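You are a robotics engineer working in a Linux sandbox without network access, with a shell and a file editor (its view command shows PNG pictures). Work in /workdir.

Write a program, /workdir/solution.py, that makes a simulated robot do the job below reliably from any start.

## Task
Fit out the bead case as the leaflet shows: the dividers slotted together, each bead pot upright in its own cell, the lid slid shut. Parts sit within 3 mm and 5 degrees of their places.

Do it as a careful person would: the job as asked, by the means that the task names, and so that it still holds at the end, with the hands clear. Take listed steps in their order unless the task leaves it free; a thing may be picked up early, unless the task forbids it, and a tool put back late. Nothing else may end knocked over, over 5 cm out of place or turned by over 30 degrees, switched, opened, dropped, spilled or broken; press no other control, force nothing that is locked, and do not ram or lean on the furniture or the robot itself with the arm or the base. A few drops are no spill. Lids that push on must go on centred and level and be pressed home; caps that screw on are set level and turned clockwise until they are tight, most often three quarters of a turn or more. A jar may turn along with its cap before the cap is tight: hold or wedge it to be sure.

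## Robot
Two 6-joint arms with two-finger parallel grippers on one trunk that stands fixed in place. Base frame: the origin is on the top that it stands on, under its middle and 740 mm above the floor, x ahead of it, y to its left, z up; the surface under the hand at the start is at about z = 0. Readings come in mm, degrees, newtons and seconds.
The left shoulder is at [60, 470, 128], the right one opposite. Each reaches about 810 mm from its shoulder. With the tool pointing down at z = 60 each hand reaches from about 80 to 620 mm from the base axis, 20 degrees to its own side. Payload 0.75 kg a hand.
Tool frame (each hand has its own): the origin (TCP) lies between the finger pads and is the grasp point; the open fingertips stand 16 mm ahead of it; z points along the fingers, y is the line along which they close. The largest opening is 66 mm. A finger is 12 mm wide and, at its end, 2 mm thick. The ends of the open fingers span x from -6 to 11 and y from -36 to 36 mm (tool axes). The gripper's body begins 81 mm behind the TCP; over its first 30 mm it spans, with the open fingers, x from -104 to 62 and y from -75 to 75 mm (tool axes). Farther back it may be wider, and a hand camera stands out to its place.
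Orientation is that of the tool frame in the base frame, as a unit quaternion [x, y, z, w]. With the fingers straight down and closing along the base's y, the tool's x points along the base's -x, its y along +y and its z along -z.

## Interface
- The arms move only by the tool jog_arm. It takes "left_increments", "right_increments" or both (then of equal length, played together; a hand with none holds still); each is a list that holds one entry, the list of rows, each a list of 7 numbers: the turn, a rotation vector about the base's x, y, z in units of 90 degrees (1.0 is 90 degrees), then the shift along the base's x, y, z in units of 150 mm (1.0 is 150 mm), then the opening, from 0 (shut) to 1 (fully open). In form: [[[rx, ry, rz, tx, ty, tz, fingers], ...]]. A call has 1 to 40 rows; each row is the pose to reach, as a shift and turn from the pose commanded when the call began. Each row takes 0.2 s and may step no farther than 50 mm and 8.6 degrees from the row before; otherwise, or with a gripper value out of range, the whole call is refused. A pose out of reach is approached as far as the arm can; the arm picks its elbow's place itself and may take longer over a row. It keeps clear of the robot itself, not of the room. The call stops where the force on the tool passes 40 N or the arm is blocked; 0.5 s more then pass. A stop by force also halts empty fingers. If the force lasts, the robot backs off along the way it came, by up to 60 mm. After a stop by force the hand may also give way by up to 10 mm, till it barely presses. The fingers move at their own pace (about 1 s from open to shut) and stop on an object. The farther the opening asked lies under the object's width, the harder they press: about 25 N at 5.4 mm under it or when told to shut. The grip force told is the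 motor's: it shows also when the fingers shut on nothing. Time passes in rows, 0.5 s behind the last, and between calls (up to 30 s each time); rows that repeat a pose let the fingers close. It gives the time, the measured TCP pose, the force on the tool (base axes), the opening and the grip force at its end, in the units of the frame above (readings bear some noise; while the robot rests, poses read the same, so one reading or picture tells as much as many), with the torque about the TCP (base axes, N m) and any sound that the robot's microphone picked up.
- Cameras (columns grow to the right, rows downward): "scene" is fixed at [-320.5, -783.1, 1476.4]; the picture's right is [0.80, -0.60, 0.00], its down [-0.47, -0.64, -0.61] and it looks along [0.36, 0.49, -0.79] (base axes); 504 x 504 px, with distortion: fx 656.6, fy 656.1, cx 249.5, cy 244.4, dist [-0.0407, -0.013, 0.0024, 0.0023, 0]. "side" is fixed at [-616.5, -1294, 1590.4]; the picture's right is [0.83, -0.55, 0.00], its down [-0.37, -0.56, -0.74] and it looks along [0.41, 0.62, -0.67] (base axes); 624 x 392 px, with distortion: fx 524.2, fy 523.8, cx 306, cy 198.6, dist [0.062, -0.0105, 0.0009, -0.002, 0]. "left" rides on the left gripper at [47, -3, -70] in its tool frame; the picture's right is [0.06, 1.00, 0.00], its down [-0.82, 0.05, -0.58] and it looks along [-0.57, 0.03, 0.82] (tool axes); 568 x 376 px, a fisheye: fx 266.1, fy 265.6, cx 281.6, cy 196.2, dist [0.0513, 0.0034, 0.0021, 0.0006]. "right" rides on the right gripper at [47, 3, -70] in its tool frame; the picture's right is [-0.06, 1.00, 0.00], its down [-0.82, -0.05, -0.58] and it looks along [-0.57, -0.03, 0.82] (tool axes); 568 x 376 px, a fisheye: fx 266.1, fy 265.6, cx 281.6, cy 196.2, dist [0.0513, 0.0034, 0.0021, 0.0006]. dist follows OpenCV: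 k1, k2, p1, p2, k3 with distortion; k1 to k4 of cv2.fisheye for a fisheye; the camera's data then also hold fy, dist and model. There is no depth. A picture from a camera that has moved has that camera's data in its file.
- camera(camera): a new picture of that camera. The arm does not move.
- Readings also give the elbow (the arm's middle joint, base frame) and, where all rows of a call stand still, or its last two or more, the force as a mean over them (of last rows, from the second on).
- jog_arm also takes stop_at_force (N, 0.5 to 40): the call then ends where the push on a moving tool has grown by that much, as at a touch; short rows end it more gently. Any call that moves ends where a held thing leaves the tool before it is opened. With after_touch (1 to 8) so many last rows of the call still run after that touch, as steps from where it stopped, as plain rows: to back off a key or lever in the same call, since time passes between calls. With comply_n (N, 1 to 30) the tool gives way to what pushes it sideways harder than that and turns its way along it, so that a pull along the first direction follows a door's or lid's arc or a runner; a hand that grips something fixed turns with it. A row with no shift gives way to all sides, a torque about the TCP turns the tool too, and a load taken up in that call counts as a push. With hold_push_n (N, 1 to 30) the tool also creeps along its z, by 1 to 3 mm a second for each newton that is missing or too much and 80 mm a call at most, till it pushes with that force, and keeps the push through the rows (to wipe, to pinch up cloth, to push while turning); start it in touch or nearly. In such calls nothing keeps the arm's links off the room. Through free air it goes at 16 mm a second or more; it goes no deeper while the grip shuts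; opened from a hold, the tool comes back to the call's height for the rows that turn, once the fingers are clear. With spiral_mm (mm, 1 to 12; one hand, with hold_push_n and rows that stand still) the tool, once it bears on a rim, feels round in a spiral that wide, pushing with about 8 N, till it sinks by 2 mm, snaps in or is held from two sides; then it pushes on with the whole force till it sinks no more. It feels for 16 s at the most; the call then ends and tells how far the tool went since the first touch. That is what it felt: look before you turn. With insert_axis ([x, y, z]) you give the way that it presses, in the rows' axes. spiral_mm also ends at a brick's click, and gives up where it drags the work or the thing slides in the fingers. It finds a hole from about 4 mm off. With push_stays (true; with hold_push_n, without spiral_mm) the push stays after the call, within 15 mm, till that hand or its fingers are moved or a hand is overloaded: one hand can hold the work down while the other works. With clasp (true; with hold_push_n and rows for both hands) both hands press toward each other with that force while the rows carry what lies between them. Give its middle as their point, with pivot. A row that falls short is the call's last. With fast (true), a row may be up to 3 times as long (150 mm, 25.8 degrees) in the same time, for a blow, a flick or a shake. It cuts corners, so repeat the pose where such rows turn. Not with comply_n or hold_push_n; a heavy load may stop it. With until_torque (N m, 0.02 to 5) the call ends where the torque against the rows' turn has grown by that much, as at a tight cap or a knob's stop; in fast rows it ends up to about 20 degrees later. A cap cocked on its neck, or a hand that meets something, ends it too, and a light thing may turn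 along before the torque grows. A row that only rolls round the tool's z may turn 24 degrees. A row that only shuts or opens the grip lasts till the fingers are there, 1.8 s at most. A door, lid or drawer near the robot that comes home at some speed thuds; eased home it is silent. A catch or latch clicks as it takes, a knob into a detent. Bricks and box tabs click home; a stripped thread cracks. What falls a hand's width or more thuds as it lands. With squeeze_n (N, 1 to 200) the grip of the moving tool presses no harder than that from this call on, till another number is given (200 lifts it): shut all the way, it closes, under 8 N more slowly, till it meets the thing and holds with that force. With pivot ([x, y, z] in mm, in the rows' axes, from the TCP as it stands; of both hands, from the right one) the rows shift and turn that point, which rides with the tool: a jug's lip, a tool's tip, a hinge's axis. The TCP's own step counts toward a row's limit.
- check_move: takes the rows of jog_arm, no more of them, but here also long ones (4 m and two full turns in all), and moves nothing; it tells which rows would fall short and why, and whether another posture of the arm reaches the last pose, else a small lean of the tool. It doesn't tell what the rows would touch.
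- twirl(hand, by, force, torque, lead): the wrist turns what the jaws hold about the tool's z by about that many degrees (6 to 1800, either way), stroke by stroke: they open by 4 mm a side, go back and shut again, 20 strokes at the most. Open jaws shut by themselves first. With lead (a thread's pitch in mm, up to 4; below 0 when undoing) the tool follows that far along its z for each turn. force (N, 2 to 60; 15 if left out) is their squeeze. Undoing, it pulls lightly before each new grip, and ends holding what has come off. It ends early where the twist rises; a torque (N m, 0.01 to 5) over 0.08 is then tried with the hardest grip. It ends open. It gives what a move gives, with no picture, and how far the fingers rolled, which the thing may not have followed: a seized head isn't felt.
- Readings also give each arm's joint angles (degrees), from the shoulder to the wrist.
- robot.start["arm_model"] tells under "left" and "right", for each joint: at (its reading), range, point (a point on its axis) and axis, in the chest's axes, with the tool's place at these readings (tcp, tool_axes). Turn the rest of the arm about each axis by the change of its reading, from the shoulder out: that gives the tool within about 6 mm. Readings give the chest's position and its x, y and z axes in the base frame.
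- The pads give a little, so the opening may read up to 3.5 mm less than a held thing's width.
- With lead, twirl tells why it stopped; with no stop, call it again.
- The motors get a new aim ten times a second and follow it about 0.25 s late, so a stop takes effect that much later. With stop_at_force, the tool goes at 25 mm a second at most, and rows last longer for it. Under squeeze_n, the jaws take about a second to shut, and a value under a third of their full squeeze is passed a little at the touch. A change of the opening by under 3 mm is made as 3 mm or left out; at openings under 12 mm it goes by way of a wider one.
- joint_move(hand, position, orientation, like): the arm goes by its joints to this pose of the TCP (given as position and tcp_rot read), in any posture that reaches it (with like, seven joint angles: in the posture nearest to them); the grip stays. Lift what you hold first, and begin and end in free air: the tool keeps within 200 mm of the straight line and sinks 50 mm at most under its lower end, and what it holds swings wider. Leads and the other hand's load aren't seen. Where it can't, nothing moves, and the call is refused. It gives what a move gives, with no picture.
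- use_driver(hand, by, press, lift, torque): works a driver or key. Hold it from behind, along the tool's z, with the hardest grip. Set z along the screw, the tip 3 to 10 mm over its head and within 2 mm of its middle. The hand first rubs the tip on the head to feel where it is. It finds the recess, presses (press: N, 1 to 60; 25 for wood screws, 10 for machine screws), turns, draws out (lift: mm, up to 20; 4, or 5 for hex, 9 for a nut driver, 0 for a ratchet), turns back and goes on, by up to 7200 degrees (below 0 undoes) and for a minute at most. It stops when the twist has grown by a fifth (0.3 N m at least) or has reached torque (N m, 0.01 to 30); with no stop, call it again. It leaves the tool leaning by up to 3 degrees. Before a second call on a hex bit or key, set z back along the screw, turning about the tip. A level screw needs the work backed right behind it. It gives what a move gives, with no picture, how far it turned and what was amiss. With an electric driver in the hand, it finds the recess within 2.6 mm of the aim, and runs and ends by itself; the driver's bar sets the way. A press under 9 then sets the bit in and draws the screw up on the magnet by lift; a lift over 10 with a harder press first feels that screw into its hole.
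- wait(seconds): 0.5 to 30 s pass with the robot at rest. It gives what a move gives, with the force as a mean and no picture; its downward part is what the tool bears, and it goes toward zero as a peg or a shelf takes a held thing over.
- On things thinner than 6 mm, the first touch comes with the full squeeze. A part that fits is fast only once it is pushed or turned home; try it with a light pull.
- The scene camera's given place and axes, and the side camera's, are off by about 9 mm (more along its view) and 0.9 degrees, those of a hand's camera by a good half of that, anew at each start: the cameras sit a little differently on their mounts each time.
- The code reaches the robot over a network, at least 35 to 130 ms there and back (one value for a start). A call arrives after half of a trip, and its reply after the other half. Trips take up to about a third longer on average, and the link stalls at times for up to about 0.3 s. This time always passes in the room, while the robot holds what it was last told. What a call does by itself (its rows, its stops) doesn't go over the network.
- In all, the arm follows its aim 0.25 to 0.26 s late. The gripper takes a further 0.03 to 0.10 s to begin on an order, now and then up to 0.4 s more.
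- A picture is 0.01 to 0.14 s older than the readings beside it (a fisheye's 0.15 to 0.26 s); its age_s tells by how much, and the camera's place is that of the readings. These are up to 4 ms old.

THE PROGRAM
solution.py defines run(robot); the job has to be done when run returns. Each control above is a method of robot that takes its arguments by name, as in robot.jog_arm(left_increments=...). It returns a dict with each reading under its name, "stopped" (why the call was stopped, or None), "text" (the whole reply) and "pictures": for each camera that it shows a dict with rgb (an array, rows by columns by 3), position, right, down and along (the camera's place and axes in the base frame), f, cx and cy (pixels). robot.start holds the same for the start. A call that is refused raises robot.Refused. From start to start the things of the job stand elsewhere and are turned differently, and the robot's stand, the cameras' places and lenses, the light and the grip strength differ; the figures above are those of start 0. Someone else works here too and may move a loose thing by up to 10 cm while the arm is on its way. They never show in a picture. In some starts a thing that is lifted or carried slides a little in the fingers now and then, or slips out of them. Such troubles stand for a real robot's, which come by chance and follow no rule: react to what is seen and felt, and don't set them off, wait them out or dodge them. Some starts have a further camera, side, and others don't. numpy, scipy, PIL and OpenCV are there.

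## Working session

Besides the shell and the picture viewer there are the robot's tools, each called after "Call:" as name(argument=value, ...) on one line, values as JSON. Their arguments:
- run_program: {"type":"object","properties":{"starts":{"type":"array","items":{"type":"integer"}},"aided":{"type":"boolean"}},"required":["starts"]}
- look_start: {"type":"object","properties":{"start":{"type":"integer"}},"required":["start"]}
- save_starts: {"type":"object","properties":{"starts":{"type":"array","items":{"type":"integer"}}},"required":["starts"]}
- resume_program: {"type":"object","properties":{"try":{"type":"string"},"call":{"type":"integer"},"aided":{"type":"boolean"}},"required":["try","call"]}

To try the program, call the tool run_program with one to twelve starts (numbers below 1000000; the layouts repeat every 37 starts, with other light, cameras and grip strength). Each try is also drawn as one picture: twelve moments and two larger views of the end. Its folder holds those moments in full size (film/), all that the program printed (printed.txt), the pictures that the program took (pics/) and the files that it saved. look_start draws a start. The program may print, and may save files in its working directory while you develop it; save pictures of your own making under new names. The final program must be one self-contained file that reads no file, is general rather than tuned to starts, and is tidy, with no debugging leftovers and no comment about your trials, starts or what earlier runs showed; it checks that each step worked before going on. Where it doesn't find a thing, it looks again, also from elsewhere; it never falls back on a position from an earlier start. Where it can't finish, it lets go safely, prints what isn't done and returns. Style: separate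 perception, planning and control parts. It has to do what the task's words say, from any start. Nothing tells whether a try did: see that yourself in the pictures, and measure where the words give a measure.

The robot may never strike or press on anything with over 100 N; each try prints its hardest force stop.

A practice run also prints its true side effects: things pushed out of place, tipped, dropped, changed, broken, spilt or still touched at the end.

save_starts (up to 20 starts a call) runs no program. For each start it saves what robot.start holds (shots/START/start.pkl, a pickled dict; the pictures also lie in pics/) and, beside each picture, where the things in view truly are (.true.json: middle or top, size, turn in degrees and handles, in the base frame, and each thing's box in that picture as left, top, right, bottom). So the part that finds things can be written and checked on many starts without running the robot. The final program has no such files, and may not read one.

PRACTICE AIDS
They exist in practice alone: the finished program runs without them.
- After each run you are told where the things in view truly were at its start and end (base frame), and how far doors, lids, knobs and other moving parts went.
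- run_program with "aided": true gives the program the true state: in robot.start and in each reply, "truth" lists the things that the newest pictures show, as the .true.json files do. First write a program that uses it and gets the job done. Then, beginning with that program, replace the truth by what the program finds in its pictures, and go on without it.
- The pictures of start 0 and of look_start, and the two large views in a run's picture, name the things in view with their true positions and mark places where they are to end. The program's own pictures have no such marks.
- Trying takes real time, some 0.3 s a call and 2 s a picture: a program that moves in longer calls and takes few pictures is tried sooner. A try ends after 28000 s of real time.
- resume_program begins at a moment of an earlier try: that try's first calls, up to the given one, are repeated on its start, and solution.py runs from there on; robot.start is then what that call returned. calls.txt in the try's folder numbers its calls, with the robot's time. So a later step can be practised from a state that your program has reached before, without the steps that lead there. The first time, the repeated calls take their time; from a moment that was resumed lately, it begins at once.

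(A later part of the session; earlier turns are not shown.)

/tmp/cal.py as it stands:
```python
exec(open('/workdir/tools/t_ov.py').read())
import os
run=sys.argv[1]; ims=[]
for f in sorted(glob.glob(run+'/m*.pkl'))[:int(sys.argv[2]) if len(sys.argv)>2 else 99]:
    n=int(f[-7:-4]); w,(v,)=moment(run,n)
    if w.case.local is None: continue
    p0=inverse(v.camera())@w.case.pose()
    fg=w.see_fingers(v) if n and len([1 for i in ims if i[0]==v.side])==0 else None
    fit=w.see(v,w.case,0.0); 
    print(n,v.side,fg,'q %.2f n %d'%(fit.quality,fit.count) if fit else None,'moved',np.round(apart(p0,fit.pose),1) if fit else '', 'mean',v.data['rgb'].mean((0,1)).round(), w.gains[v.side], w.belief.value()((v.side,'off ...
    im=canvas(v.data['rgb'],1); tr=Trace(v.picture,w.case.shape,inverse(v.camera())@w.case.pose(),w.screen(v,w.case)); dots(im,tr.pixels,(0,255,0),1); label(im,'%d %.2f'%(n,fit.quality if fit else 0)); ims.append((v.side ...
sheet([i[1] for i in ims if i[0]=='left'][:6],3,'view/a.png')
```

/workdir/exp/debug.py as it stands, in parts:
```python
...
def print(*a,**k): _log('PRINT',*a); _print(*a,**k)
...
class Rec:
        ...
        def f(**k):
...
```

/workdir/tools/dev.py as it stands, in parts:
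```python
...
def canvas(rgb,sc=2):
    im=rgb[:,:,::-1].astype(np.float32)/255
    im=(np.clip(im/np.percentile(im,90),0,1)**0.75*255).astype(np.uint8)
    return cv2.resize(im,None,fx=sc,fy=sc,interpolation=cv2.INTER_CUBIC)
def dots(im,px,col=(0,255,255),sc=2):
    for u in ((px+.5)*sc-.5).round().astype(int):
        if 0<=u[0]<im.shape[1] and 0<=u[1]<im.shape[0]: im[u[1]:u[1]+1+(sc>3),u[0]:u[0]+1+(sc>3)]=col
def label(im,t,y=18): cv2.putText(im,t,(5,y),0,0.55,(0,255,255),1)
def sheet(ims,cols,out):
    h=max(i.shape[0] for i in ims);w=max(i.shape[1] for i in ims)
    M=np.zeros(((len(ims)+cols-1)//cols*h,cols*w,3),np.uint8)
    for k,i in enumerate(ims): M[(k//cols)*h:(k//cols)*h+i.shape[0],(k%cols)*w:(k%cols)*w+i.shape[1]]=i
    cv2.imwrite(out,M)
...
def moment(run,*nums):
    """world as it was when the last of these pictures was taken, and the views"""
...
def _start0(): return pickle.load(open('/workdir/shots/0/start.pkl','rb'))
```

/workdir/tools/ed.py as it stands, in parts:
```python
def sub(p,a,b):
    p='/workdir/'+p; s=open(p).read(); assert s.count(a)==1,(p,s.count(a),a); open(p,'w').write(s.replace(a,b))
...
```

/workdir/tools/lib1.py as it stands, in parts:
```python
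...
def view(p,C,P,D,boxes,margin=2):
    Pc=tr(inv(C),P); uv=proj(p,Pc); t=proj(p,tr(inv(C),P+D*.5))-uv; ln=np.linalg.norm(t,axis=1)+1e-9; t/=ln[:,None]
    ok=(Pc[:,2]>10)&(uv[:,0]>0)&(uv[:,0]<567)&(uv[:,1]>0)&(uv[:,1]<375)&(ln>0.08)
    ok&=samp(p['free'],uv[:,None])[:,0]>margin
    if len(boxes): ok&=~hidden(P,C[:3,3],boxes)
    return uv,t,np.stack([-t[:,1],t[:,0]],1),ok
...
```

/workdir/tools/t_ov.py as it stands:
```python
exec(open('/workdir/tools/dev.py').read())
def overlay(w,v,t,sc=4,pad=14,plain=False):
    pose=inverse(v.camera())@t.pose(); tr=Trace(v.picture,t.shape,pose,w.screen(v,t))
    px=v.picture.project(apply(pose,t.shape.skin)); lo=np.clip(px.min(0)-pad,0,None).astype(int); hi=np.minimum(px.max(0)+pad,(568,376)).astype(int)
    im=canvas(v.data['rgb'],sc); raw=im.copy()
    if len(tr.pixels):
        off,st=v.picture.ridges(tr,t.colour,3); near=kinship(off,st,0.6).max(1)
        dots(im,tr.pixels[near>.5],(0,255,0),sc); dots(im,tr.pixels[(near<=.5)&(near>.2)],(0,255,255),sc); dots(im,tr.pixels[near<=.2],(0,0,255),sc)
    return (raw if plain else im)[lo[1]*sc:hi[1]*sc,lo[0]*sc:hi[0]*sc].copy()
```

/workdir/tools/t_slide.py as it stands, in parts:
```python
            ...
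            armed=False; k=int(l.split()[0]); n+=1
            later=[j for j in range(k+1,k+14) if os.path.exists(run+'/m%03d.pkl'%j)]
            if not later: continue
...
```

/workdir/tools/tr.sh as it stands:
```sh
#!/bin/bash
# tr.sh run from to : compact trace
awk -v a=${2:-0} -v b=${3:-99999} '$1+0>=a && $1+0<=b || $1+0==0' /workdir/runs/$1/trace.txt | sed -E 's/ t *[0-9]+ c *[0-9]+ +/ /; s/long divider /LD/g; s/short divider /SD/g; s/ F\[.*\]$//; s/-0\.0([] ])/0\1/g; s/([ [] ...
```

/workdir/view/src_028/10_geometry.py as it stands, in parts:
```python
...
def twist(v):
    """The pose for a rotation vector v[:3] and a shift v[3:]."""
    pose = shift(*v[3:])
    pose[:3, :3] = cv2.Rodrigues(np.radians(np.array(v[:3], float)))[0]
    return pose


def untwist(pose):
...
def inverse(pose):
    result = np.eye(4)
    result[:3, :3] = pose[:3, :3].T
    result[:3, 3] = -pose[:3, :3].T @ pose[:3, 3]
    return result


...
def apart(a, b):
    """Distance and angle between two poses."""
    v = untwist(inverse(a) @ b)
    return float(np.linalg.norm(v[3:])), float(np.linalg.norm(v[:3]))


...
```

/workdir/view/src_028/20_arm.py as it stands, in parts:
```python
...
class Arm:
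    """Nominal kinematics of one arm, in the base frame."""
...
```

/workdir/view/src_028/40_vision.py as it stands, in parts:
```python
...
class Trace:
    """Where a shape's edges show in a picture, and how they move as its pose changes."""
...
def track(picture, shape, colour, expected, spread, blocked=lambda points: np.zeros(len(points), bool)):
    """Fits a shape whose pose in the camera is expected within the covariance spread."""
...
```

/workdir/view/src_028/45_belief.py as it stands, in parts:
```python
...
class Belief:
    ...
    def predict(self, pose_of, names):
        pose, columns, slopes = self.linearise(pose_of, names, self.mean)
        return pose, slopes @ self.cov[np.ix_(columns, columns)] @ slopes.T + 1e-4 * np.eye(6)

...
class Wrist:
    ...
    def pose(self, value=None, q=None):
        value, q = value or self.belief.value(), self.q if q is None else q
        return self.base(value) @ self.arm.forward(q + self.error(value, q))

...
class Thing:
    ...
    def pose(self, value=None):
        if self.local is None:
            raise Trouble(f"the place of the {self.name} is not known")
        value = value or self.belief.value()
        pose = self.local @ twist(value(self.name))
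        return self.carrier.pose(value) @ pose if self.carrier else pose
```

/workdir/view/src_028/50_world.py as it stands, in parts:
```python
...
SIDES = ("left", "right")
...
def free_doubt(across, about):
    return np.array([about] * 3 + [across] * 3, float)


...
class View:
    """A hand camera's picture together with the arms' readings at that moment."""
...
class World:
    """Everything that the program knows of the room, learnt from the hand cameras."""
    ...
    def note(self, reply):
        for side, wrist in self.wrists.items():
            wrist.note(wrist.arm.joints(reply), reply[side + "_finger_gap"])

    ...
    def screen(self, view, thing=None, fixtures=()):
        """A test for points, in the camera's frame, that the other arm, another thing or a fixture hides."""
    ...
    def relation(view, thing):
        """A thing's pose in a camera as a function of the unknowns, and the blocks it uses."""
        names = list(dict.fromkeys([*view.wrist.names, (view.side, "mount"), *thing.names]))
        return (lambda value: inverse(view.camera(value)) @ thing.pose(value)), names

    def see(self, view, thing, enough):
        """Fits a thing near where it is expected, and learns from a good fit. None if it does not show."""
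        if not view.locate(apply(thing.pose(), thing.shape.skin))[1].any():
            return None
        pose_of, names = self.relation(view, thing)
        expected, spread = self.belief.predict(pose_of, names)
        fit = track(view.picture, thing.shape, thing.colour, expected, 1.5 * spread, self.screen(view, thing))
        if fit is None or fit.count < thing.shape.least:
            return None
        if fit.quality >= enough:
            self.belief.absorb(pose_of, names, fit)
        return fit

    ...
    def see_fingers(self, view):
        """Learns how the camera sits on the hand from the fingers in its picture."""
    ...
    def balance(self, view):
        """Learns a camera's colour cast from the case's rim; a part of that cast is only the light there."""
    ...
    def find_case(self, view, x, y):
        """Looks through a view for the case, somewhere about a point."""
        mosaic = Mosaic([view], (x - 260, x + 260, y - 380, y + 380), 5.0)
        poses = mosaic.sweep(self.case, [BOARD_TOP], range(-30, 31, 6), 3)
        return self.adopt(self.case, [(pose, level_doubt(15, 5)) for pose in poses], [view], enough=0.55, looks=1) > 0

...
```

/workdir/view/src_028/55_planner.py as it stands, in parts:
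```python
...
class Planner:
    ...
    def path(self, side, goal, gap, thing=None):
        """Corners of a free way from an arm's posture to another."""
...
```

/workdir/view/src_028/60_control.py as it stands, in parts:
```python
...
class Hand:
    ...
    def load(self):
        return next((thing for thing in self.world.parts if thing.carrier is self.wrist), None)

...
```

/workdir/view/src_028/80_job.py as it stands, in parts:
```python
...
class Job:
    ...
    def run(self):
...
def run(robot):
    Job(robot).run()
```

View /workdir/view/a.png

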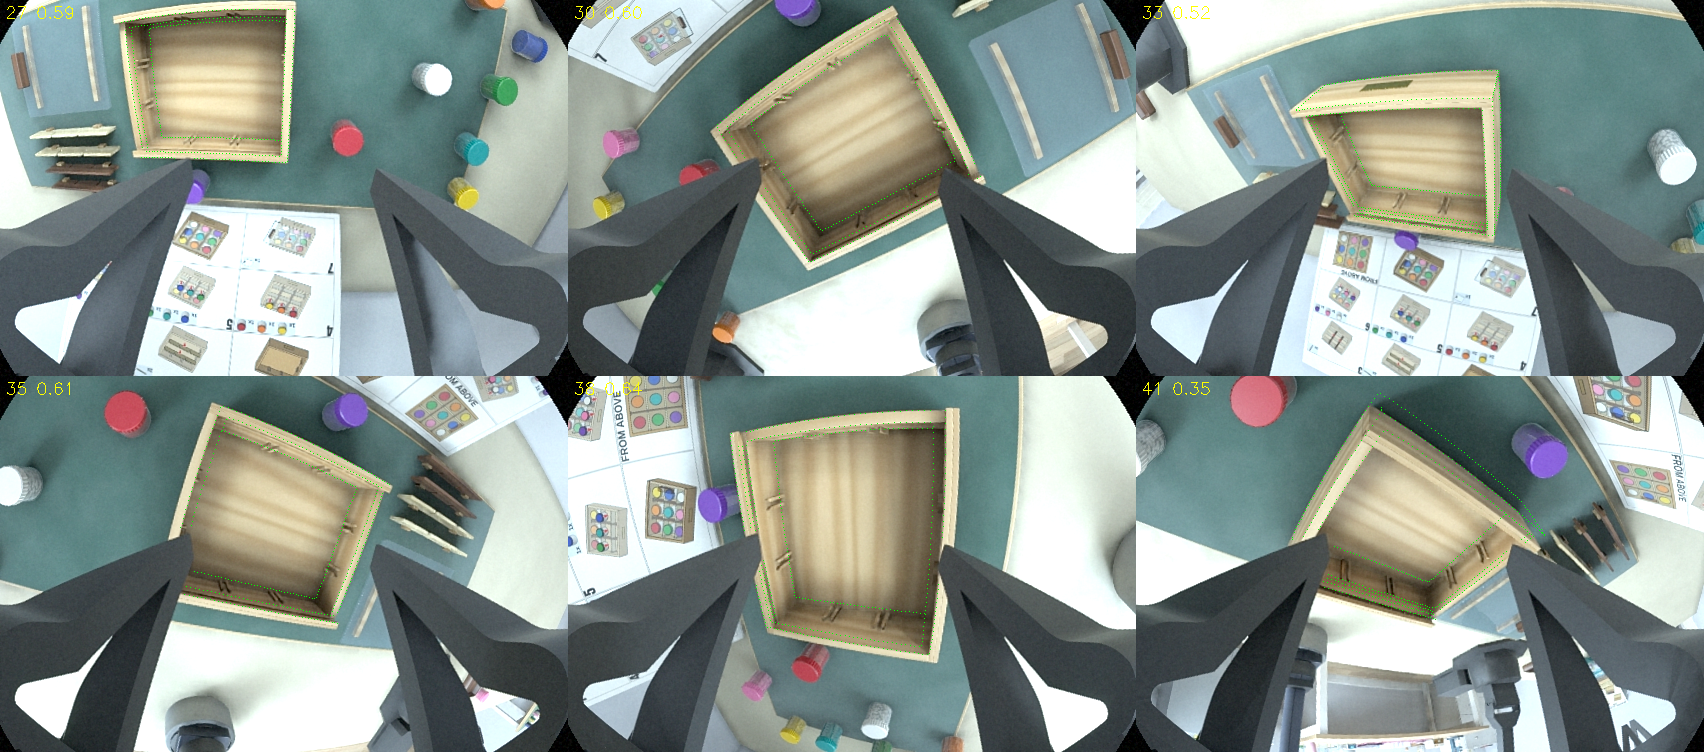

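```bash
cd /workdir && export OMP_NUM_THREADS=1 && rm -f view/a.png; python3 /tmp/cal.py runs/028_start161 | cut -c1-150
```

```text
8 right True q 0.75 n 466 moved [0.9 0.1] mean [90. 91. 79.] [1. 1. 1.] [-0.58 -0.01 -0.04  0.75 -0.63 -1.27]
10 right None q 0.76 n 528 moved [1.1 0.2] mean [83. 83. 71.] [0.99 0.98 1.03] [-0.65 -0.1   0.18  0.92 -0.72 -1.41]
12 right None q 0.78 n 511 moved [3.1 0.4] mean [86. 85. 72.] [0.99 0.98 1.03] [-0.73 -0.27  0.5   0.92 -0.77 -1.79]
14 right None q 0.79 n 556 moved [0.5 0.2] mean [98. 95. 82.] [0.99 0.98 1.03] [-0.76  0.15 -0.18  0.96 -0.73 -1.62]
16 right None q 0.79 n 517 moved [2.2 0.2] mean [85. 83. 69.] [0.99 0.98 1.03] [-0.7  -0.2   0.87  0.9  -0.74 -1.73]
18 right None q 0.78 n 535 moved [1.3 0.1] mean [104. 102.  87.] [0.99 0.98 1.03] [-0.59 -0.23  0.68  0.89 -0.74 -1.68]
21 right None q 0.74 n 514 moved [0.6 0.1] mean [102.  99.  84.] [0.99 0.98 1.03] [-0.64 -0.27  0.67  0.9  -0.73 -1.6 ]
23 right None q 0.76 n 564 moved [0.5 0.3] mean [99. 98. 85.] [0.99 0.98 1.03] [-0.22  0.45 -0.42  0.91 -0.65 -1.27]
26 left True q 0.63 n 439 moved [16.7  4.2] mean [79. 84. 74.] [1. 1. 1.] [ 0.28 -0.54 -0.71 -0.19  1.73  3.92]
28 left None q 0.56 n 503 moved [8.9 1. ] mean [97. 98. 83.] [1.   0.98 1.02] [-0.24 -2.24 -2.73  0.25  0.66  3.44]
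30 left None q 0.51 n 460 moved [9.9 2.3] mean [88. 92. 80.] [1.   0.98 1.02] [ 0.12  1.02 -1.75 -1.18  3.24  2.71]
33 left None q 0.51 n 508 moved [10.1  0.3] mean [76. 76. 65.] [1.   0.98 1.02] [-0.71 -1.69 -1.89  0.16 -0.07  2.49]
35 left None q 0.79 n 490 moved [16.5  0.8] mean [104. 108.  98.] [1.   0.98 1.02] [ 0.95  0.86 -0.73  0.31  0.41  5.81]
37 left None q 0.24 n 503 moved [3.8 1.3] mean [80. 82. 69.] [1.01 0.98 1.01] [ 1.57  0.24 -2.17  0.09  0.02  6.53]
39 left None q 0.54 n 559 moved [5.4 0.6] mean [101. 104.  93.] [1.01 0.98 1.01] [ 0.23  0.7  -4.54  0.38  1.17  4.69]
41 left None q 0.75 n 541 moved [11.2  1.7] mean [ 96. 100.  88.] [1.01 0.98 1.01] [-1.02  2.12 -2.16  0.37  0.88  2.78]
43 left None q 0.49 n 502 moved [0.1 0.5] mean [85. 88. 75.] [1.02 0.98 1.  ] [-0.95  2.66 -3.06  0.41  0.88  2.76]
45 left None q 0.48 n 499 moved [5.9 1.1] mean [90. 92. 80.] [1.02 0.98 1.  ] [-1.33  1.21 -4.28  0.53  1.08  2.38]
48 left None q 0.73 n 447 moved [5.1 0.9] mean [96. 98. 83.] [1.02 0.98 1.  ] [-0.94  2.51 -3.16  0.45  0.99  2.75]
51 left None q 0.34 n 488 moved [2.4 0.9] mean [102. 102.  90.] [1.02 0.98 0.99] [-0.68  1.51 -2.69  0.29  1.04  3.4 ]
54 left None q 0.55 n 558 moved [4.4 0.4] mean [ 97. 101.  92.] [1.02 0.98 0.99] [-0.96  3.6  -4.09  0.46  0.86  2.76]
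56 left None q 0.58 n 484 moved [3.  0.2] mean [92. 95. 84.] [1.02 0.98 0.99] [-1.12  3.39 -1.59  0.5   0.98  2.6 ]
58 left None q 0.22 n 516 moved [2.6 0.6] mean [93. 96. 87.] [1.02 0.98 1.  ] [-1.03  2.17 -0.92  0.29  0.97  2.83]
60 left None q 0.35 n 582 moved [3.6 0.3] mean [90. 95. 84.] [1.02 0.98 1.  ] [-0.79  4.62 -2.94  0.47  1.16  2.89]
63 left None q 0.55 n 485 moved [4.  0.3] mean [102. 105.  92.] [1.02 0.98 1.  ] [-1.26  3.55 -0.52  0.46  0.94  2.45]
```

View /workdir/view/a.png

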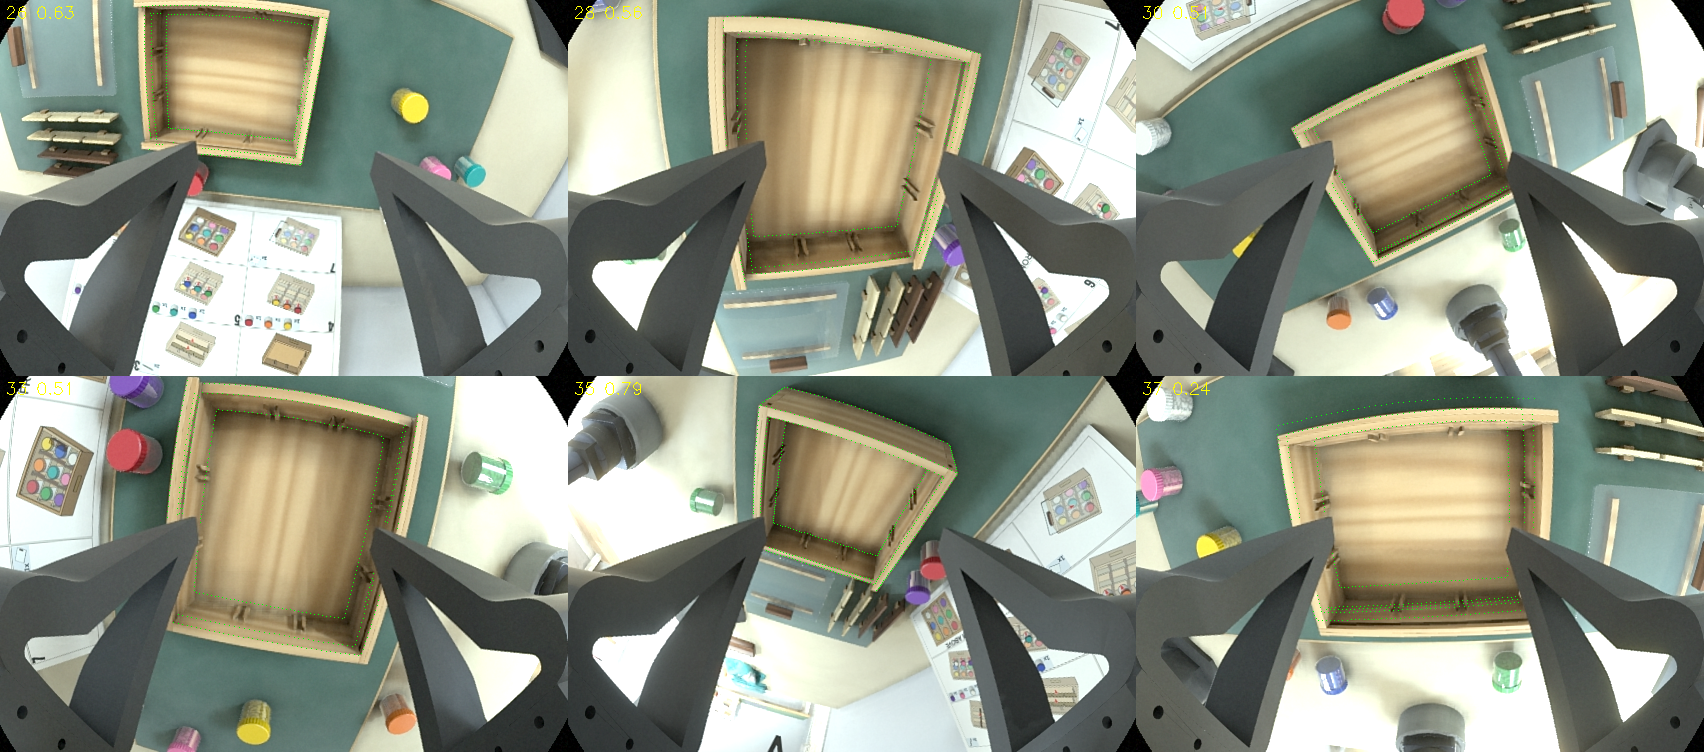

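```bash
cd /workdir && export OMP_NUM_THREADS=1 && cat > tools/t_first.py <<'E'
exec(open('/workdir/tools/dev.py').read())
from multiprocessing import Pool
def calnums(run):
    end=next((int(l.split()[0]) for l in open(run+'/trace.txt') if 'adopt board' in l),999)
    return [n for f in sorted(glob.glob(run+'/m*.pkl')) if (n:=int(f[-7:-4]))<=end]
def one(run):
    out=[]; done={}
    for n in calnums(run):
        w,(v,)=moment(run,n)
        if w.case.local is None or done.get(v.side,0)>=1: continue
        if not done.get(v.side): w.see_fingers(v)
        done[v.side]=done.get(v.side,0)+1
        pose_of,names=w.relation(v,w.case); ex,sp=w.belief.predict(pose_of,names); bl=w.screen(v,w.case)
        t0=time.time(); f=f0=track(v.picture,w.case.shape,w.case.colour,ex,1.5*sp,bl); t1=time.time()
        qs=[]; rng=np.random.default_rng(0); d=free_doubt(5,2)
        for k in range(6):
            g=track(v.picture,w.case.shape,w.case.colour,f.pose@twist(rng.normal(0,d)),np.diag(d**2)*2,bl)
            qs.append(g.quality)
            if g.quality>f.quality: f=g
        out.append('%s %.2f -> %.2f [%s] off %.1f %.1f t%.2f'%(v.side[0],f0.quality,f.quality,' '.join('%d'%(100*q) for q in qs),*apart(f0.pose,f.pose),t1-t0))
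    print(run[5:],' | '.join(out),flush=True)
if __name__=='__main__': Pool(2).map(one,sorted(glob.glob('runs/02[4-8]_*')),1)
E
python3 tools/t_first.py
```

```text
024_start37 r 0.76 -> 0.77 [76 76 76 76 76 76] off 0.2 0.1 t0.26 | l 0.71 -> 0.72 [71 71 71 71 71 71] off 0.2 0.2 t0.40
024_start41 r 0.68 -> 0.68 [67 68 68 67 68 67] off 0.1 0.1 t0.34 | l 0.34 -> 0.34 [31 31 33 31 33 33] off 0.0 0.0 t0.35
024_start42 r 0.79 -> 0.79 [78 78 78 78 78 78] off 0.0 0.0 t0.22 | l 0.77 -> 0.77 [77 77 77 77 77 77] off 0.0 0.0 t0.43
024_start46 r 0.78 -> 0.78 [77 77 77 77 77 77] off 0.1 0.1 t0.23 | l 0.81 -> 0.81 [81 81 81 81 81 81] off 0.0 0.0 t0.42
024_start51 r 0.75 -> 0.76 [75 70 75 75 70 75] off 0.1 0.1 t0.23 | l 0.77 -> 0.77 [76 76 76 76 76 76] off 0.0 0.1 t0.36
024_start55 r 0.81 -> 0.81 [80 80 80 80 80 80] off 0.0 0.0 t0.19 | l 0.75 -> 0.75 [75 75 75 75 75 75] off 0.0 0.0 t0.36
024_start60 r 0.69 -> 0.70 [69 69 69 69 69 69] off 0.1 0.2 t0.20 | l 0.78 -> 0.79 [78 78 78 78 78 78] off 0.1 0.1 t0.36
024_start62 r 0.79 -> 0.79 [79 79 79 79 79 79] off 0.0 0.0 t0.21 | l 0.75 -> 0.75 [74 74 74 74 74 74] off 0.0 0.0 t0.33
024_start64 r 0.85 -> 0.85 [84 84 84 84 84 84] off 0.1 0.1 t0.21 | l 0.82 -> 0.82 [81 81 81 81 81 81] off 0.1 0.2 t0.49
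024_start70 r 0.74 -> 0.74 [73 73 73 73 73 73] off 0.1 0.2 t0.22 | l 0.72 -> 0.72 [71 71 71 71 71 71] off 0.2 0.1 t0.40
024_start71 r 0.73 -> 0.73 [72 72 72 72 72 72] off 0.3 0.2 t0.27 | l 0.77 -> 0.77 [76 76 76 76 76 76] off 0.0 0.0 t0.55
024_start73 r 0.80 -> 0.80 [79 80 80 79 80 80] off 0.0 0.0 t0.32 | l 0.67 -> 0.68 [67 66 67 67 66 67] off 0.3 0.2 t0.46
025_start75 r 0.71 -> 0.72 [71 71 71 71 71 71] off 0.3 0.3 t0.25 | l 0.55 -> 0.75 [74 74 74 74 74 74] off 5.0 5.9 t0.42
025_start80 r 0.80 -> 0.80 [79 79 79 79 79 79] off 0.0 0.0 t0.23 | l 0.78 -> 0.78 [77 77 77 77 77 77] off 0.0 0.0 t0.50
025_start81 r 0.80 -> 0.81 [80 80 80 80 80 80] off 0.1 0.2 t0.27 | l 0.73 -> 0.76 [74 76 69 75 76 76] off 1.4 0.5 t0.45
025_start84 r 0.79 -> 0.79 [79 79 79 66 79 79] off 0.3 0.2 t0.24 | l 0.79 -> 0.79 [79 79 79 79 79 79] off 0.1 0.1 t0.53
025_start85 r 0.81 -> 0.81 [80 81 81 66 80 81] off 0.0 0.1 t0.22 | l 0.82 -> 0.82 [82 82 82 82 82 82] off 0.1 0.1 t0.41
025_start86 r 0.82 -> 0.82 [81 81 81 81 81 81] off 0.0 0.0 t0.28 | l 0.68 -> 0.69 [68 68 68 68 68 68] off 0.1 0.1 t0.35
025_start89 r 0.74 -> 0.74 [73 73 73 73 73 73] off 0.0 0.0 t0.24 | l 0.80 -> 0.80 [80 80 80 80 80 80] off 0.0 0.0 t0.38
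025_start91 r 0.80 -> 0.80 [80 80 80 80 80 80] off 0.0 0.1 t0.32 | l 0.79 -> 0.79 [78 78 78 78 78 78] off 0.0 0.0 t0.44
025_start93 r 0.78 -> 0.79 [78 78 78 78 78 78] off 0.0 0.0 t0.22 | l 0.84 -> 0.84 [84 84 84 84 84 84] off 0.2 0.1 t0.37
025_start94 r 0.77 -> 0.77 [76 76 76 76 76 76] off 0.0 0.0 t0.29 | l 0.83 -> 0.83 [82 82 82 82 82 82] off 0.0 0.0 t0.38
025_start95 r 0.75 -> 0.75 [74 74 74 74 74 74] off 0.0 0.0 t0.29 | l 0.80 -> 0.80 [80 80 80 80 80 80] off 0.0 0.0 t0.38
025_start96 r 0.75 -> 0.75 [74 74 74 74 74 74] off 0.0 0.0 t0.21 | l 0.71 -> 0.71 [70 70 70 70 70 71] off 0.0 0.1 t0.48
026_start100 r 0.75 -> 0.75 [74 74 74 74 74 74] off 0.0 0.0 t0.33 | l 0.79 -> 0.79 [78 78 79 78 78 79] off 0.0 0.0 t0.53
026_start103 r 0.73 -> 0.73 [72 72 72 73 72 72] off 0.1 0.1 t0.32 | l 0.76 -> 0.76 [75 75 75 76 75 75] off 0.3 0.1 t0.44
026_start102 r 0.71 -> 0.71 [70 70 70 70 70 70] off 0.0 0.0 t0.29 | l 0.47 -> 0.48 [48 48 48 48 48 48] off 0.7 0.7 t0.54
026_start104 r 0.80 -> 0.80 [79 79 79 79 79 79] off 0.1 0.1 t0.22 | l 0.81 -> 0.81 [80 80 80 80 80 80] off 0.0 0.0 t0.40
026_start105 r 0.82 -> 0.82 [82 82 82 81 82 82] off 0.1 0.2 t0.29 | l 0.78 -> 0.79 [78 78 78 78 78 78] off 0.2 0.1 t0.48
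026_start106 r 0.77 -> 0.78 [72 72 77 71 72 78] off 0.0 0.0 t0.30 | l 0.73 -> 0.73 [73 73 73 73 73 73] off 0.1 0.1 t0.36
026_start109 r 0.76 -> 0.76 [75 75 75 75 75 75] off 0.1 0.1 t0.30 | l 0.79 -> 0.79 [78 78 78 78 78 78] off 0.1 0.1 t0.32
026_start110 r 0.78 -> 0.78 [78 78 78 78 78 78] off 0.1 0.1 t0.23 | l 0.71 -> 0.72 [71 71 71 71 71 71] off 0.1 0.1 t0.47
026_start85 r 0.80 -> 0.80 [79 79 79 65 79 79] off 0.0 0.1 t0.31 | l 0.71 -> 0.78 [70 77 70 77 77 78] off 1.4 1.3 t0.40
026_start91 r 0.81 -> 0.81 [80 80 80 80 80 80] off 0.1 0.1 t0.22 | l 0.79 -> 0.79 [78 78 78 78 78 78] off 0.0 0.0 t0.45
026_start93 r 0.82 -> 0.82 [82 82 82 75 82 82] off 0.1 0.1 t0.22 | l 0.80 -> 0.80 [80 80 80 80 80 80] off 0.0 0.0 t0.35
026_start98 r 0.76 -> 0.76 [75 75 75 62 75 75] off 0.1 0.2 t0.21 | l 0.81 -> 0.81 [80 80 80 80 80 80] off 0.0 0.0 t0.44
027_start111 r 0.75 -> 0.75 [75 75 75 75 75 75] off 0.2 0.1 t0.29 | l 0.73 -> 0.73 [73 73 72 72 73 73] off 0.0 0.0 t0.38
027_start112 r 0.80 -> 0.80 [80 79 79 80 79 80] off 0.2 0.2 t0.22 | l 0.70 -> 0.70 [70 69 69 69 69 69] off 0.1 0.2 t0.39
027_start116 r 0.76 -> 0.76 [76 75 75 75 75 75] off 0.0 0.0 t0.23 | l 0.73 -> 0.73 [72 73 72 72 73 72] off 0.1 0.1 t0.39
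027_start118 r 0.71 -> 0.71 [70 70 70 70 70 70] off 0.1 0.1 t0.20 | l 0.77 -> 0.78 [77 77 77 77 77 77] off 0.1 0.1 t0.49
027_start121 r 0.80 -> 0.80 [80 79 80 79 79 79] off 0.0 0.0 t0.22 | l 0.69 -> 0.71 [69 70 69 70 70 69] off 0.2 0.2 t0.48
027_start123 r 0.77 -> 0.77 [76 76 77 76 76 76] off 0.2 0.1 t0.31 | l 0.37 -> 0.38 [37 37 37 37 37 37] off 0.0 0.0 t0.39
027_start127 r 0.79 -> 0.79 [78 78 78 78 78 78] off 0.1 0.2 t0.32 | l 0.76 -> 0.76 [76 76 76 76 76 76] off 0.1 0.1 t0.44
027_start129 r 0.69 -> 0.69 [68 68 68 68 68 68] off 0.1 0.2 t0.24 | l 0.77 -> 0.77 [76 76 76 76 76 76] off 0.1 0.1 t0.40
027_start133 r 0.76 -> 0.76 [75 75 75 75 75 75] off 0.0 0.0 t0.29 | l 0.42 -> 0.42 [41 41 41 32 41 41] off 0.2 0.2 t0.52
027_start138 r 0.77 -> 0.78 [77 77 77 77 77 77] off 0.1 0.1 t0.32 | l 0.76 -> 0.76 [76 76 75 76 75 76] off 0.0 0.0 t0.34
027_start143 r 0.76 -> 0.78 [75 75 78 77 75 77] off 0.1 0.1 t0.22 | l 0.67 -> 0.67 [66 66 66 67 66 66] off 0.0 0.0 t0.38
027_start145 r 0.71 -> 0.72 [71 71 71 70 71 71] off 0.1 0.0 t0.31 | l 0.72 -> 0.72 [72 72 72 72 72 72] off 0.1 0.1 t0.49
028_start150 r 0.75 -> 0.75 [75 75 75 75 75 75] off 0.1 0.2 t0.29 | l 0.76 -> 0.77 [76 76 76 76 76 76] off 0.1 0.1 t0.41
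028_start151 r 0.80 -> 0.80 [80 80 80 80 80 80] off 0.0 0.0 t0.24 | l 0.59 -> 0.79 [63 62 56 57 62 78] off 13.6 1.1 t0.42
028_start152 r 0.77 -> 0.77 [76 76 76 77 77 76] off 0.2 0.1 t0.21 | l 0.82 -> 0.82 [81 81 81 81 81 81] off 0.0 0.0 t0.42
028_start154 r 0.69 -> 0.69 [69 68 68 69 68 68] off 0.1 0.2 t0.22 | l 0.76 -> 0.76 [75 76 75 75 75 75] off 0.1 0.1 t0.52
028_start156 r 0.68 -> 0.69 [68 68 68 68 68 68] off 0.4 0.4 t0.27 | l 0.80 -> 0.80 [79 79 79 79 79 79] off 0.0 0.0 t0.41
028_start161 r 0.75 -> 0.76 [75 75 75 75 75 75] off 0.0 0.0 t0.23 | l 0.63 -> 0.80 [63 80 80 59 80 80] off 14.0 0.9 t0.44
028_start162 r 0.77 -> 0.77 [76 76 76 63 76 76] off 0.2 0.1 t0.22 | l 0.76 -> 0.76 [76 76 76 76 75 76] off 0.1 0.1 t0.43
028_start163 r 0.75 -> 0.75 [74 74 74 74 74 74] off 0.1 0.2 t0.24 | l 0.82 -> 0.82 [82 82 82 82 82 82] off 0.0 0.0 t0.46
028_start168 r 0.77 -> 0.77 [76 76 77 76 76 76] off 0.0 0.1 t0.23 | l 0.79 -> 0.79 [79 79 79 79 78 78] off 0.1 0.1 t0.40
028_start171 r 0.74 -> 0.74 [68 69 72 68 69 72] off 0.0 0.0 t0.23 | l 0.72 -> 0.80 [79 78 78 78 78 78] off 1.4 1.4 t0.36
028_start169 r 0.80 -> 0.80 [79 79 79 79 79 79] off 0.0 0.0 t0.31 | l 0.40 -> 0.41 [39 38 39 40 38 38] off 0.4 1.1 t0.51
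028_start173 r 0.74 -> 0.74 [73 73 73 73 73 73] off 0.0 0.0 t0.30 | l 0.82 -> 0.82 [82 82 82 82 82 82] off 0.0 0.0 t0.44
```

```bash
cd /workdir && export OMP_NUM_THREADS=1 && cat > /tmp/f2.py <<'E'
exec(open('/workdir/tools/t_first.py').read().split("if __name__")[0])
ims=[]
for run in '024_start41 026_start102 027_start123 027_start133 028_start169 025_start75 028_start151 028_start161 026_start85'.split():
    run='runs/'+run
    for n in calnums(run):
        w,(v,)=moment(run,n)
        if v.side=='left' and w.case.local is not None: break
    w.see_fingers(v); pose_of,names=w.relation(v,w.case); ex,sp=w.belief.predict(pose_of,names); bl=w.screen(v,w.case)
    rng=np.random.default_rng(0); L=np.linalg.cholesky(sp); fits=[]
    for k in range(16):
        fits.append(track(v.picture,w.case.shape,w.case.colour,ex@twist(L@rng.normal(0,1,6)*(k>0)),sp*(1.5 if k==0 else .5),bl))
    f=max((g for g in fits if g),key=lambda g:g.quality)
    d=untwist(inverse(ex)@f.pose)
    print(run,np.sqrt(np.diag(sp)),' '.join('%d'%(100*g.quality) if g else '-' for g in fits),'d',d,'maha %.1f'%np.sqrt(d@np.linalg.inv(sp)@d))
    im=canvas(v.data['rgb'],1)
    dots(im,Trace(v.picture,w.case.shape,ex,bl).pixels,(0,0,255),1); dots(im,Trace(v.picture,w.case.shape,f.pose,bl).pixels,(0,255,0),1); label(im,run[5:]+' %.2f'%f.quality); ims.append(im)
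sheet(ims,3,'view/a.png')
E
rm -f view/a.png; python3 /tmp/f2.py
```

```text
runs/024_start41 [ 4.44  3.84  3.9  35.2  31.51 38.06] 33 69 10 30 69 16 32 68 69 9 33 69 33 69 6 69 d [  2.75  -0.59   3.35 -39.45  29.57  -0.42] maha 3.0
runs/026_start102 [ 5.02  3.18  3.81 32.22 34.09 32.88] 47 19 23 75 27 75 75 27 20 33 74 21 41 19 34 22 d [ 4.7  -2.93 -1.67 62.43 12.19 -2.49] maha 3.9
runs/027_start123 [ 4.28  4.11  3.78 34.14 31.92 33.49] 37 77 9 37 77 37 16 77 77 15 37 77 37 78 13 77 d [  1.17   3.24   1.89 -61.15  30.92   1.33] maha 2.9
runs/027_start133 [ 4.83  3.29  3.91 33.13 31.36 34.82] 41 76 15 77 76 39 40 75 44 40 36 44 75 77 40 76 d [ -2.99   3.63  -4.94 -27.45  -9.85   5.28] maha 3.0
runs/028_start169 [ 4.83  3.3   3.91 33.16 31.5  34.81] 39 76 9 76 76 76 39 75 41 35 35 30 74 76 38 76 d [ -1.14   3.76  -0.51 -16.7    4.37   1.84] maha 2.0
runs/025_start75 [ 4.54  3.75  3.88 35.22 31.86 37.66] 55 74 13 55 74 30 31 73 73 42 33 73 73 74 22 73 d [  1.8   -2.13   0.9  -20.94  16.67  -0.79] maha 2.3
runs/028_start151 [ 4.55  3.75  3.87 35.23 32.05 37.81] 59 58 17 60 78 53 78 78 56 25 78 34 78 78 24 78 d [ 3.45 -2.8   4.39 -6.22 28.15 -8.71] maha 2.9
runs/028_start161 [ 4.82  3.32  3.9  33.04 31.44 34.69] 62 80 17 61 80 62 59 61 65 62 62 36 80 80 61 65 d [ 0.22 -0.48 -4.17 -5.36 -2.91 -2.91] maha 1.4
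runs/026_start85 [ 5.07  3.04  3.86 32.68 33.01 34.19] 71 31 17 70 40 70 71 71 31 29 69 37 70 29 71 30 d [ 3.74 -0.54 -3.1  34.57  9.42 -3.43] maha 3.2
```

View /workdir/view/a.png

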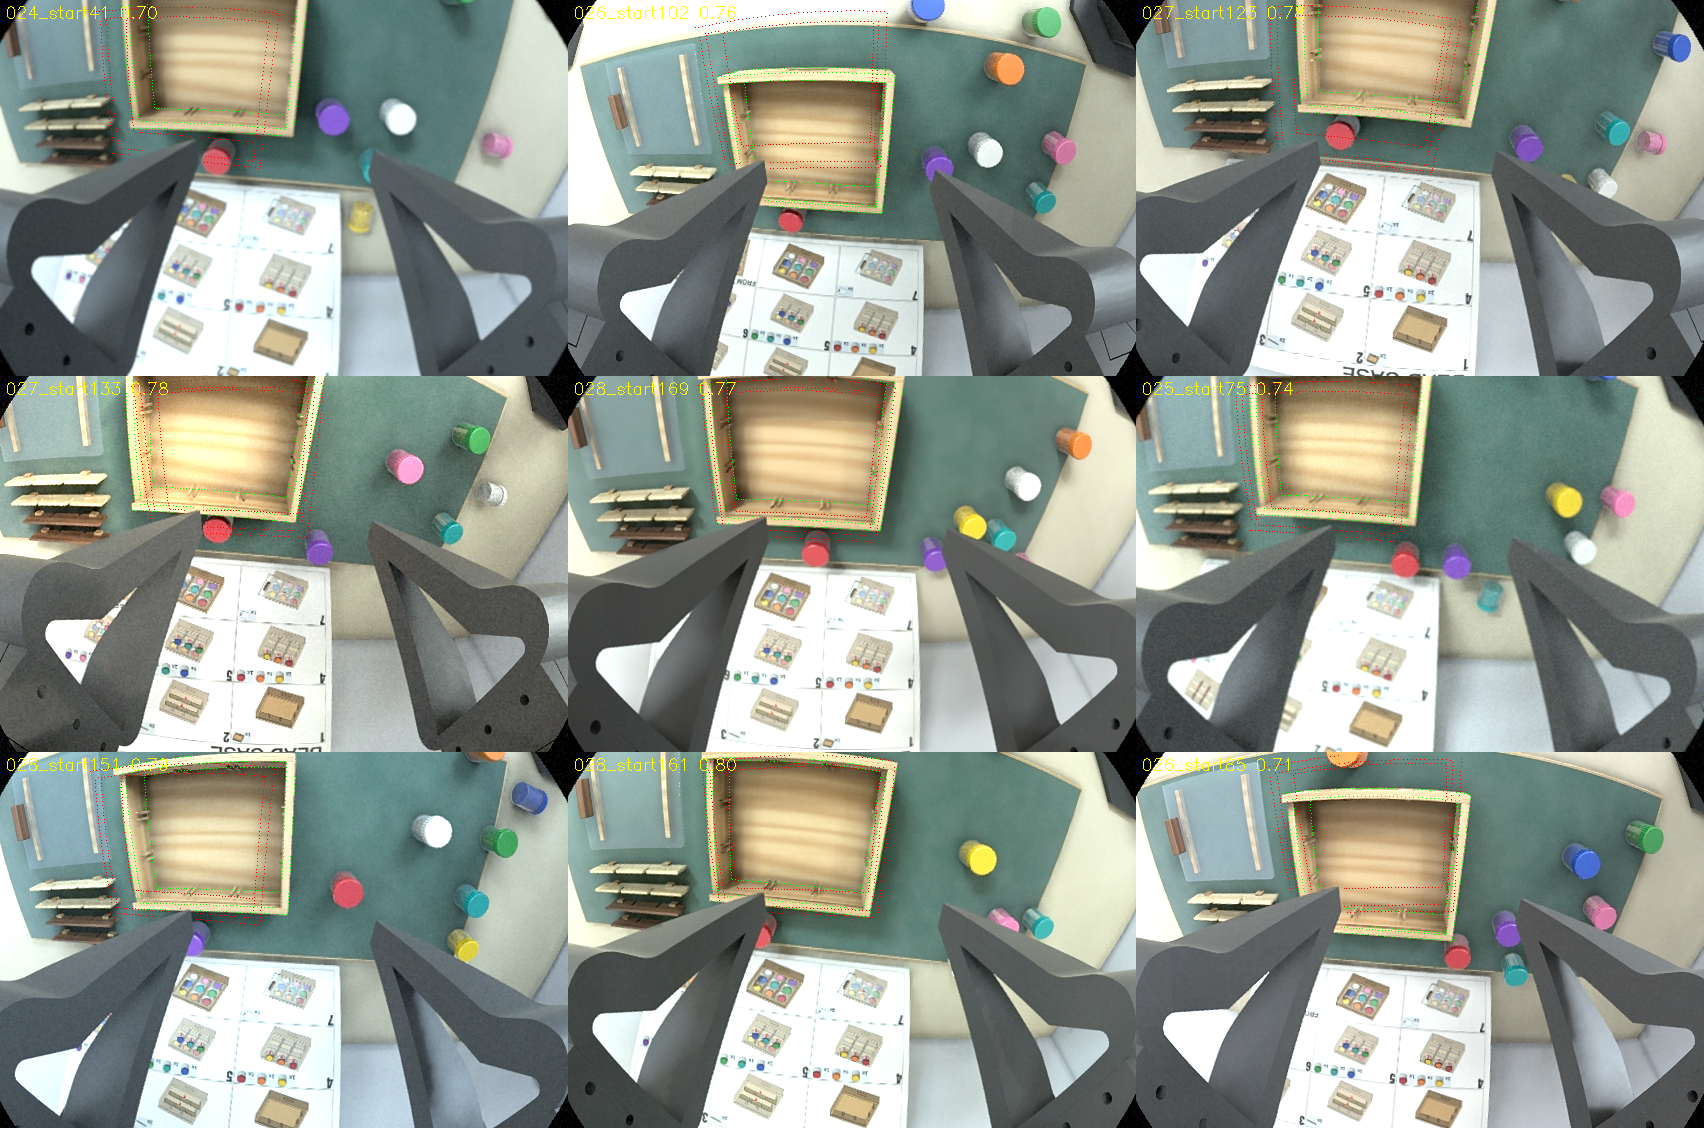

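```bash
cd /workdir && export OMP_NUM_THREADS=1 && python3 - <<'E'
import sys; sys.path.insert(0,'tools')
from ed import sub
open('src/40_vision.py','a').write('''

def track_widely(picture, shape, colour, expected, spread, blocked):
    """Tracks from many starts: first all over the spread, then near the best fit so far."""
    random, fits, best = np.random.default_rng(0), [], None
    for k in range(22):
        middle, cov = (best.pose, np.diag([4, 4, 4, 25, 25, 25])) if best and k > 15 else (expected, spread / 1.5)
        start = middle @ twist(random.multivariate_normal(np.zeros(6), cov) * (k > 0))
        fits += filter(None, [track(picture, shape, colour, start, cov, blocked)])
        best = max(fits, key=lambda fit: (fit.quality - 0.4) * fit.count, default=None)
    return best
''')
sub('src/50_world.py','''        fit = track(view.picture, thing.shape, thing.colour, expected, 1.5 * spread, self.screen(view, thing))
''','''        uncalibrated = thing is self.case and spread[0, 0] + spread[1, 1] > 0.6
        tracker = track_widely if uncalibrated else track
        fit = tracker(view.picture, thing.shape, thing.colour, expected, 1.5 * spread, self.screen(view, thing))
''')
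E
cat > tools/t_calrep.py <<'E'
exec(open('/workdir/tools/t_first.py').read().split("if __name__")[0])
def one(run):
    t0=time.time(); w=World({h:Arm(h,_start0()) for h in SIDES}); out=[]; seen=set(); first=True
    for n in calnums(run):
        d=pickle.load(open(run+'/m%03d.pkl'%n,'rb'))
        for h in SIDES: w.wrists[h].note(*d['wr'][h])
        v=View(w,d['side'],{**d['data'],'rgb':cv2.imdecode(d['data']['rgb'],1)})
        if w.case.local is None:
            w.see_fingers(v); w.find_case(v,315,w.wrists[v.side].pose()[1,3]); out.append('F%d'%(w.case.local is not None)); continue
        if v.side not in seen: seen.add(v.side); w.see_fingers(v); out.append('|'+v.side[0])
        ex,sp=w.belief.predict(*w.relation(v,w.case)); f=w.see(v,w.case,0.58)
        if f:
            e=untwist(inverse(ex)@f.pose); m=np.sqrt(e@np.linalg.inv(sp+np.linalg.inv(f.weight))@e)
            out.append('%d%s%s'%(100*f.quality,'*' if sp[0,0]+sp[1,1]>0.6 else '','(%.0f)'%m if m>4.5 else ''))
            if f.quality>=0.58: w.balance(v)
        else: out.append('-')
    print(run[5:].replace('_start',':'),*out,'T%.0f'%(time.time()-t0),flush=True)
if __name__=='__main__': Pool(2).map(one,['runs/'+a for a in sys.argv[1:]] or sorted(glob.glob('runs/02[4-8]_*'))[::-1],1)
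E
timeout 570 python3 tools/t_calrep.py
```

```text
028:171 F1 |r 74 71* 81 79 73 78 75 74 |l 78* 77* 81 74 78 74 78 78 T55
028:173 F1 |r 74 73* 77 78 78 78 74 74 |l 82* 83* 76* 80 77 81 82 69 T64
028:169 F1 |r 79 74* 82 78 74 77 76 77 |l 77* 70 76 81 75 79 75 81 78 T53
028:168 F1 |r 76 70* 71 74 78 73 72 69 |l 79* 77* 73 76 72 73 71 75 T62
028:163 F1 |r 74 69* 72 73 75 71 72 72 |l 82* 77* 78* 78 74 79 75 79 T65
028:162 F1 |r 76 76* 78 83 76 80 84 73 |l 76* 79* 77* 78 78 79 77 81 T61
028:161 F1 |r 75 75* 76 79 78 78 74 75 |l 80* 79 80* 76 81 80 82 75 81 79 75 75 79 83 79 78 82 T62
028:156 F1 |r 68 66* 63 71 65 69 70 70 |l 79* 77* 74 77 73 71 75 72 T61
028:154 F1 |r 69 68* 69 73 72 71 68 69 |l 76* 73* 77* 80 76 74 77 77 T69
028:152 F1 |r 76 70* 81 78 78 78 77 79 |l 81* 83* 81 80 81 79 75 82 T69
028:151 F1 |r 80 69* 74 80 82 72 79 81 |l 78* 79* 77 81 74 81 80 78 77 74 80 81 80 75 81 79 73 T60
028:150 F1 |r 75 68* 75 76 75 70 75 76 |l 76* 75* 79 79 81 79 74 79 T56
027:145 F1 |r 71 73* 79 76 74 77 79 75 |l 72* 79* 81* 81 75 77 76 80 T64
027:143 F1 |r 75 73* 81 80 76 80 77 81 |l 67* 71* 76* 75 69 71 70 72 T66
027:138 F1 |r 77 72* 72 73 73 72 75 76 |l 76* 78 76 81 80 78 78 80 T51
027:133 F1 |r 75 74* 77 76 74 76 76 81 |l 78* 78 76* 79 78 80 77 78 76 T57
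027:129 F1 |r 68 70* 70 72 74 74 74 74 |l 77* 72 77* 77 74 76 79 81 T59
027:127 F1 |r 78 70 80 76 75 74 78 78 |l 76* 70* 75 73 66 76 76 72 T48
```

```bash
cd /workdir && export OMP_NUM_THREADS=1 && (python3 tools/t_calrep.py $(ls runs | grep -E '^02[4-6]_|^027_start1(1|2[13])') > view/calrep.txt 2>&1 &) ; sleep 5; for r in runs/028_*; do echo $r $(grep -c . $r/trace.txt) $(grep -E "PRINT|STOPPED|SOUND" $r/trace.txt | cut -c1-130 | tr '\n' ';'); done
```

```text
runs/028_start150 551 559 t1479 c444 PRINT Done.;
runs/028_start151 33 64 t 218 c 18 PRINT Giving up: the left camera does not show the case well; 65 t 226 c 18 PRINT Not done: long divider 1, long divider 2, short divider 1, short divider 2, red pot, orange pot, yellow pot,;
runs/028_start152 635 383 t1042 c341 PRINT Trying the teal pot again: something has been moved;627 t1735 c544 PRINT Done.;
runs/028_start154 586 451 t1233 c400 PRINT Trying the purple pot again: the purple pot sits otherwise in the fingers than planned;594 t1581 c511 PRINT Done.;
runs/028_start156 616 641 t1694 c537 PRINT Done.;
runs/028_start161 33 63 t 228 c 22 PRINT Giving up: the left camera does not show the case well; 65 t 239 c 22 PRINT Not done: long divider 1, long divider 2, short divider 1, short divider 2, red pot, orange pot, yellow pot,;
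runs/028_start162 529 373 t 941 c276 PRINT Trying the blue pot again: the place of the blue pot is not known;536 t1366 c392 PRINT Done.;
runs/028_start163 643 281 t 744 c261 PRINT Trying the orange pot again: the orange pot sits otherwise in the fingers than planned;497 t1387 c475 PRINT Trying the purple pot again: the purple pot sits otherwise in the fingers than planned;643 t1756 c601 PRINT Done.;
runs/028_start168 521 520 t1362 c447 PRINT Done.;
runs/028_start169 498 364 t 972 c329 PRINT Trying the purple pot again: the place of the purple pot is not known;499 t1323 c428 PRINT Done.;
runs/028_start171 551 559 t1408 c424 PRINT Done.;
runs/028_start173 566 581 t1479 c452 PRINT Done.;
```

```bash
cd /workdir && tools/tr.sh 028_start154 425 600 | grep -E "purple|PRINT|ROUTE|FIT|fingers" | cut -c1-170
```

```text
440 fingers 41 -> 41.2
442 === FIT purple pot
442 ROUTE purple pot left grip[-0.21 0.09 -0.97] take(c0.01 gap58 room19.4) to[258 52 38] lean0 leave(c0.43 gap41 room2.0)
444 see purple pot 0.78 l0.78 [132.5 172.7 19.4] ax[-0.1 0.3] TRUE[133 173 20] yaw251 tilt0
446 see purple pot 0.72 l0.72 [132.6 172.6 19.3] ax[-0.1 0.3] TRUE[133 173 20] yaw251 tilt0
448 fingers 0 -> 34.5
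451 see purple pot 0.69 l0.60,l0.69 [-51.8 60.6 85.9] ax[-5.7 2.7] TRUE[-53 61 87] yaw251 tilt1
451 PRINT Trying the purple pot again: the purple pot sits otherwise in the fingers than planned
453 ROUTE purple pot left grip[-0.32 0.08 -0.94] take(c0.00 gap0 room0.0) to[258 52 38] lean0 leave(c0.40 gap41 room2.9)
455 see purple pot 0.62 l0.62,l0.63 [-52.5 60.0 88.3] ax[0.4 -0.1] TRUE[-54 61 89] yaw251 tilt7
457 see purple pot 0.68 l0.68,l0.69 [-51.7 60.4 54.0] ax[-0.2 0.1] TRUE[-53 61 54] yaw251 tilt7
465 fingers 41 -> 41.5
467 see purple pot 0.55 l0.55,l0.58 [-53.2 61.1 25.1] ax[0 0.0] TRUE[-53 61 25] yaw251 tilt0
467 === FIT pink pot
467 ROUTE pink pot left grip[0.00 0.00 -1.00] take(c0.01 gap58 room32.4) to[258 -8 37] lean0 leave(c0.13 gap46 room5.8)
475 fingers 0 -> 34.5
486 fingers 46 -> 45.5
488 === FIT white pot
488 ROUTE white pot left grip[0.00 -0.09 -1.00] take(c0.03 gap58 room31.8) to[259 -68 37] lean0 leave(c0.46 gap41 room3.3)
494 fingers 0 -> 35.0
507 fingers 41 -> 41.0
512 see purple pot 0.60 r0.60,r0.60 [-53.2 61.1 25.0] ax[0 0] TRUE[-53 61 25] yaw251 tilt0
512 === FIT lid
512 ROUTE lid right grip[0.00 0.00 -1.00] take(c0.07 gap34 room6.8) to[310 -12 60] lean0 leave(c0.08 gap24 room7.0)
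519 fingers 0 -> 13.5
584 fingers 24 -> 24.5
594 PRINT Done.
```

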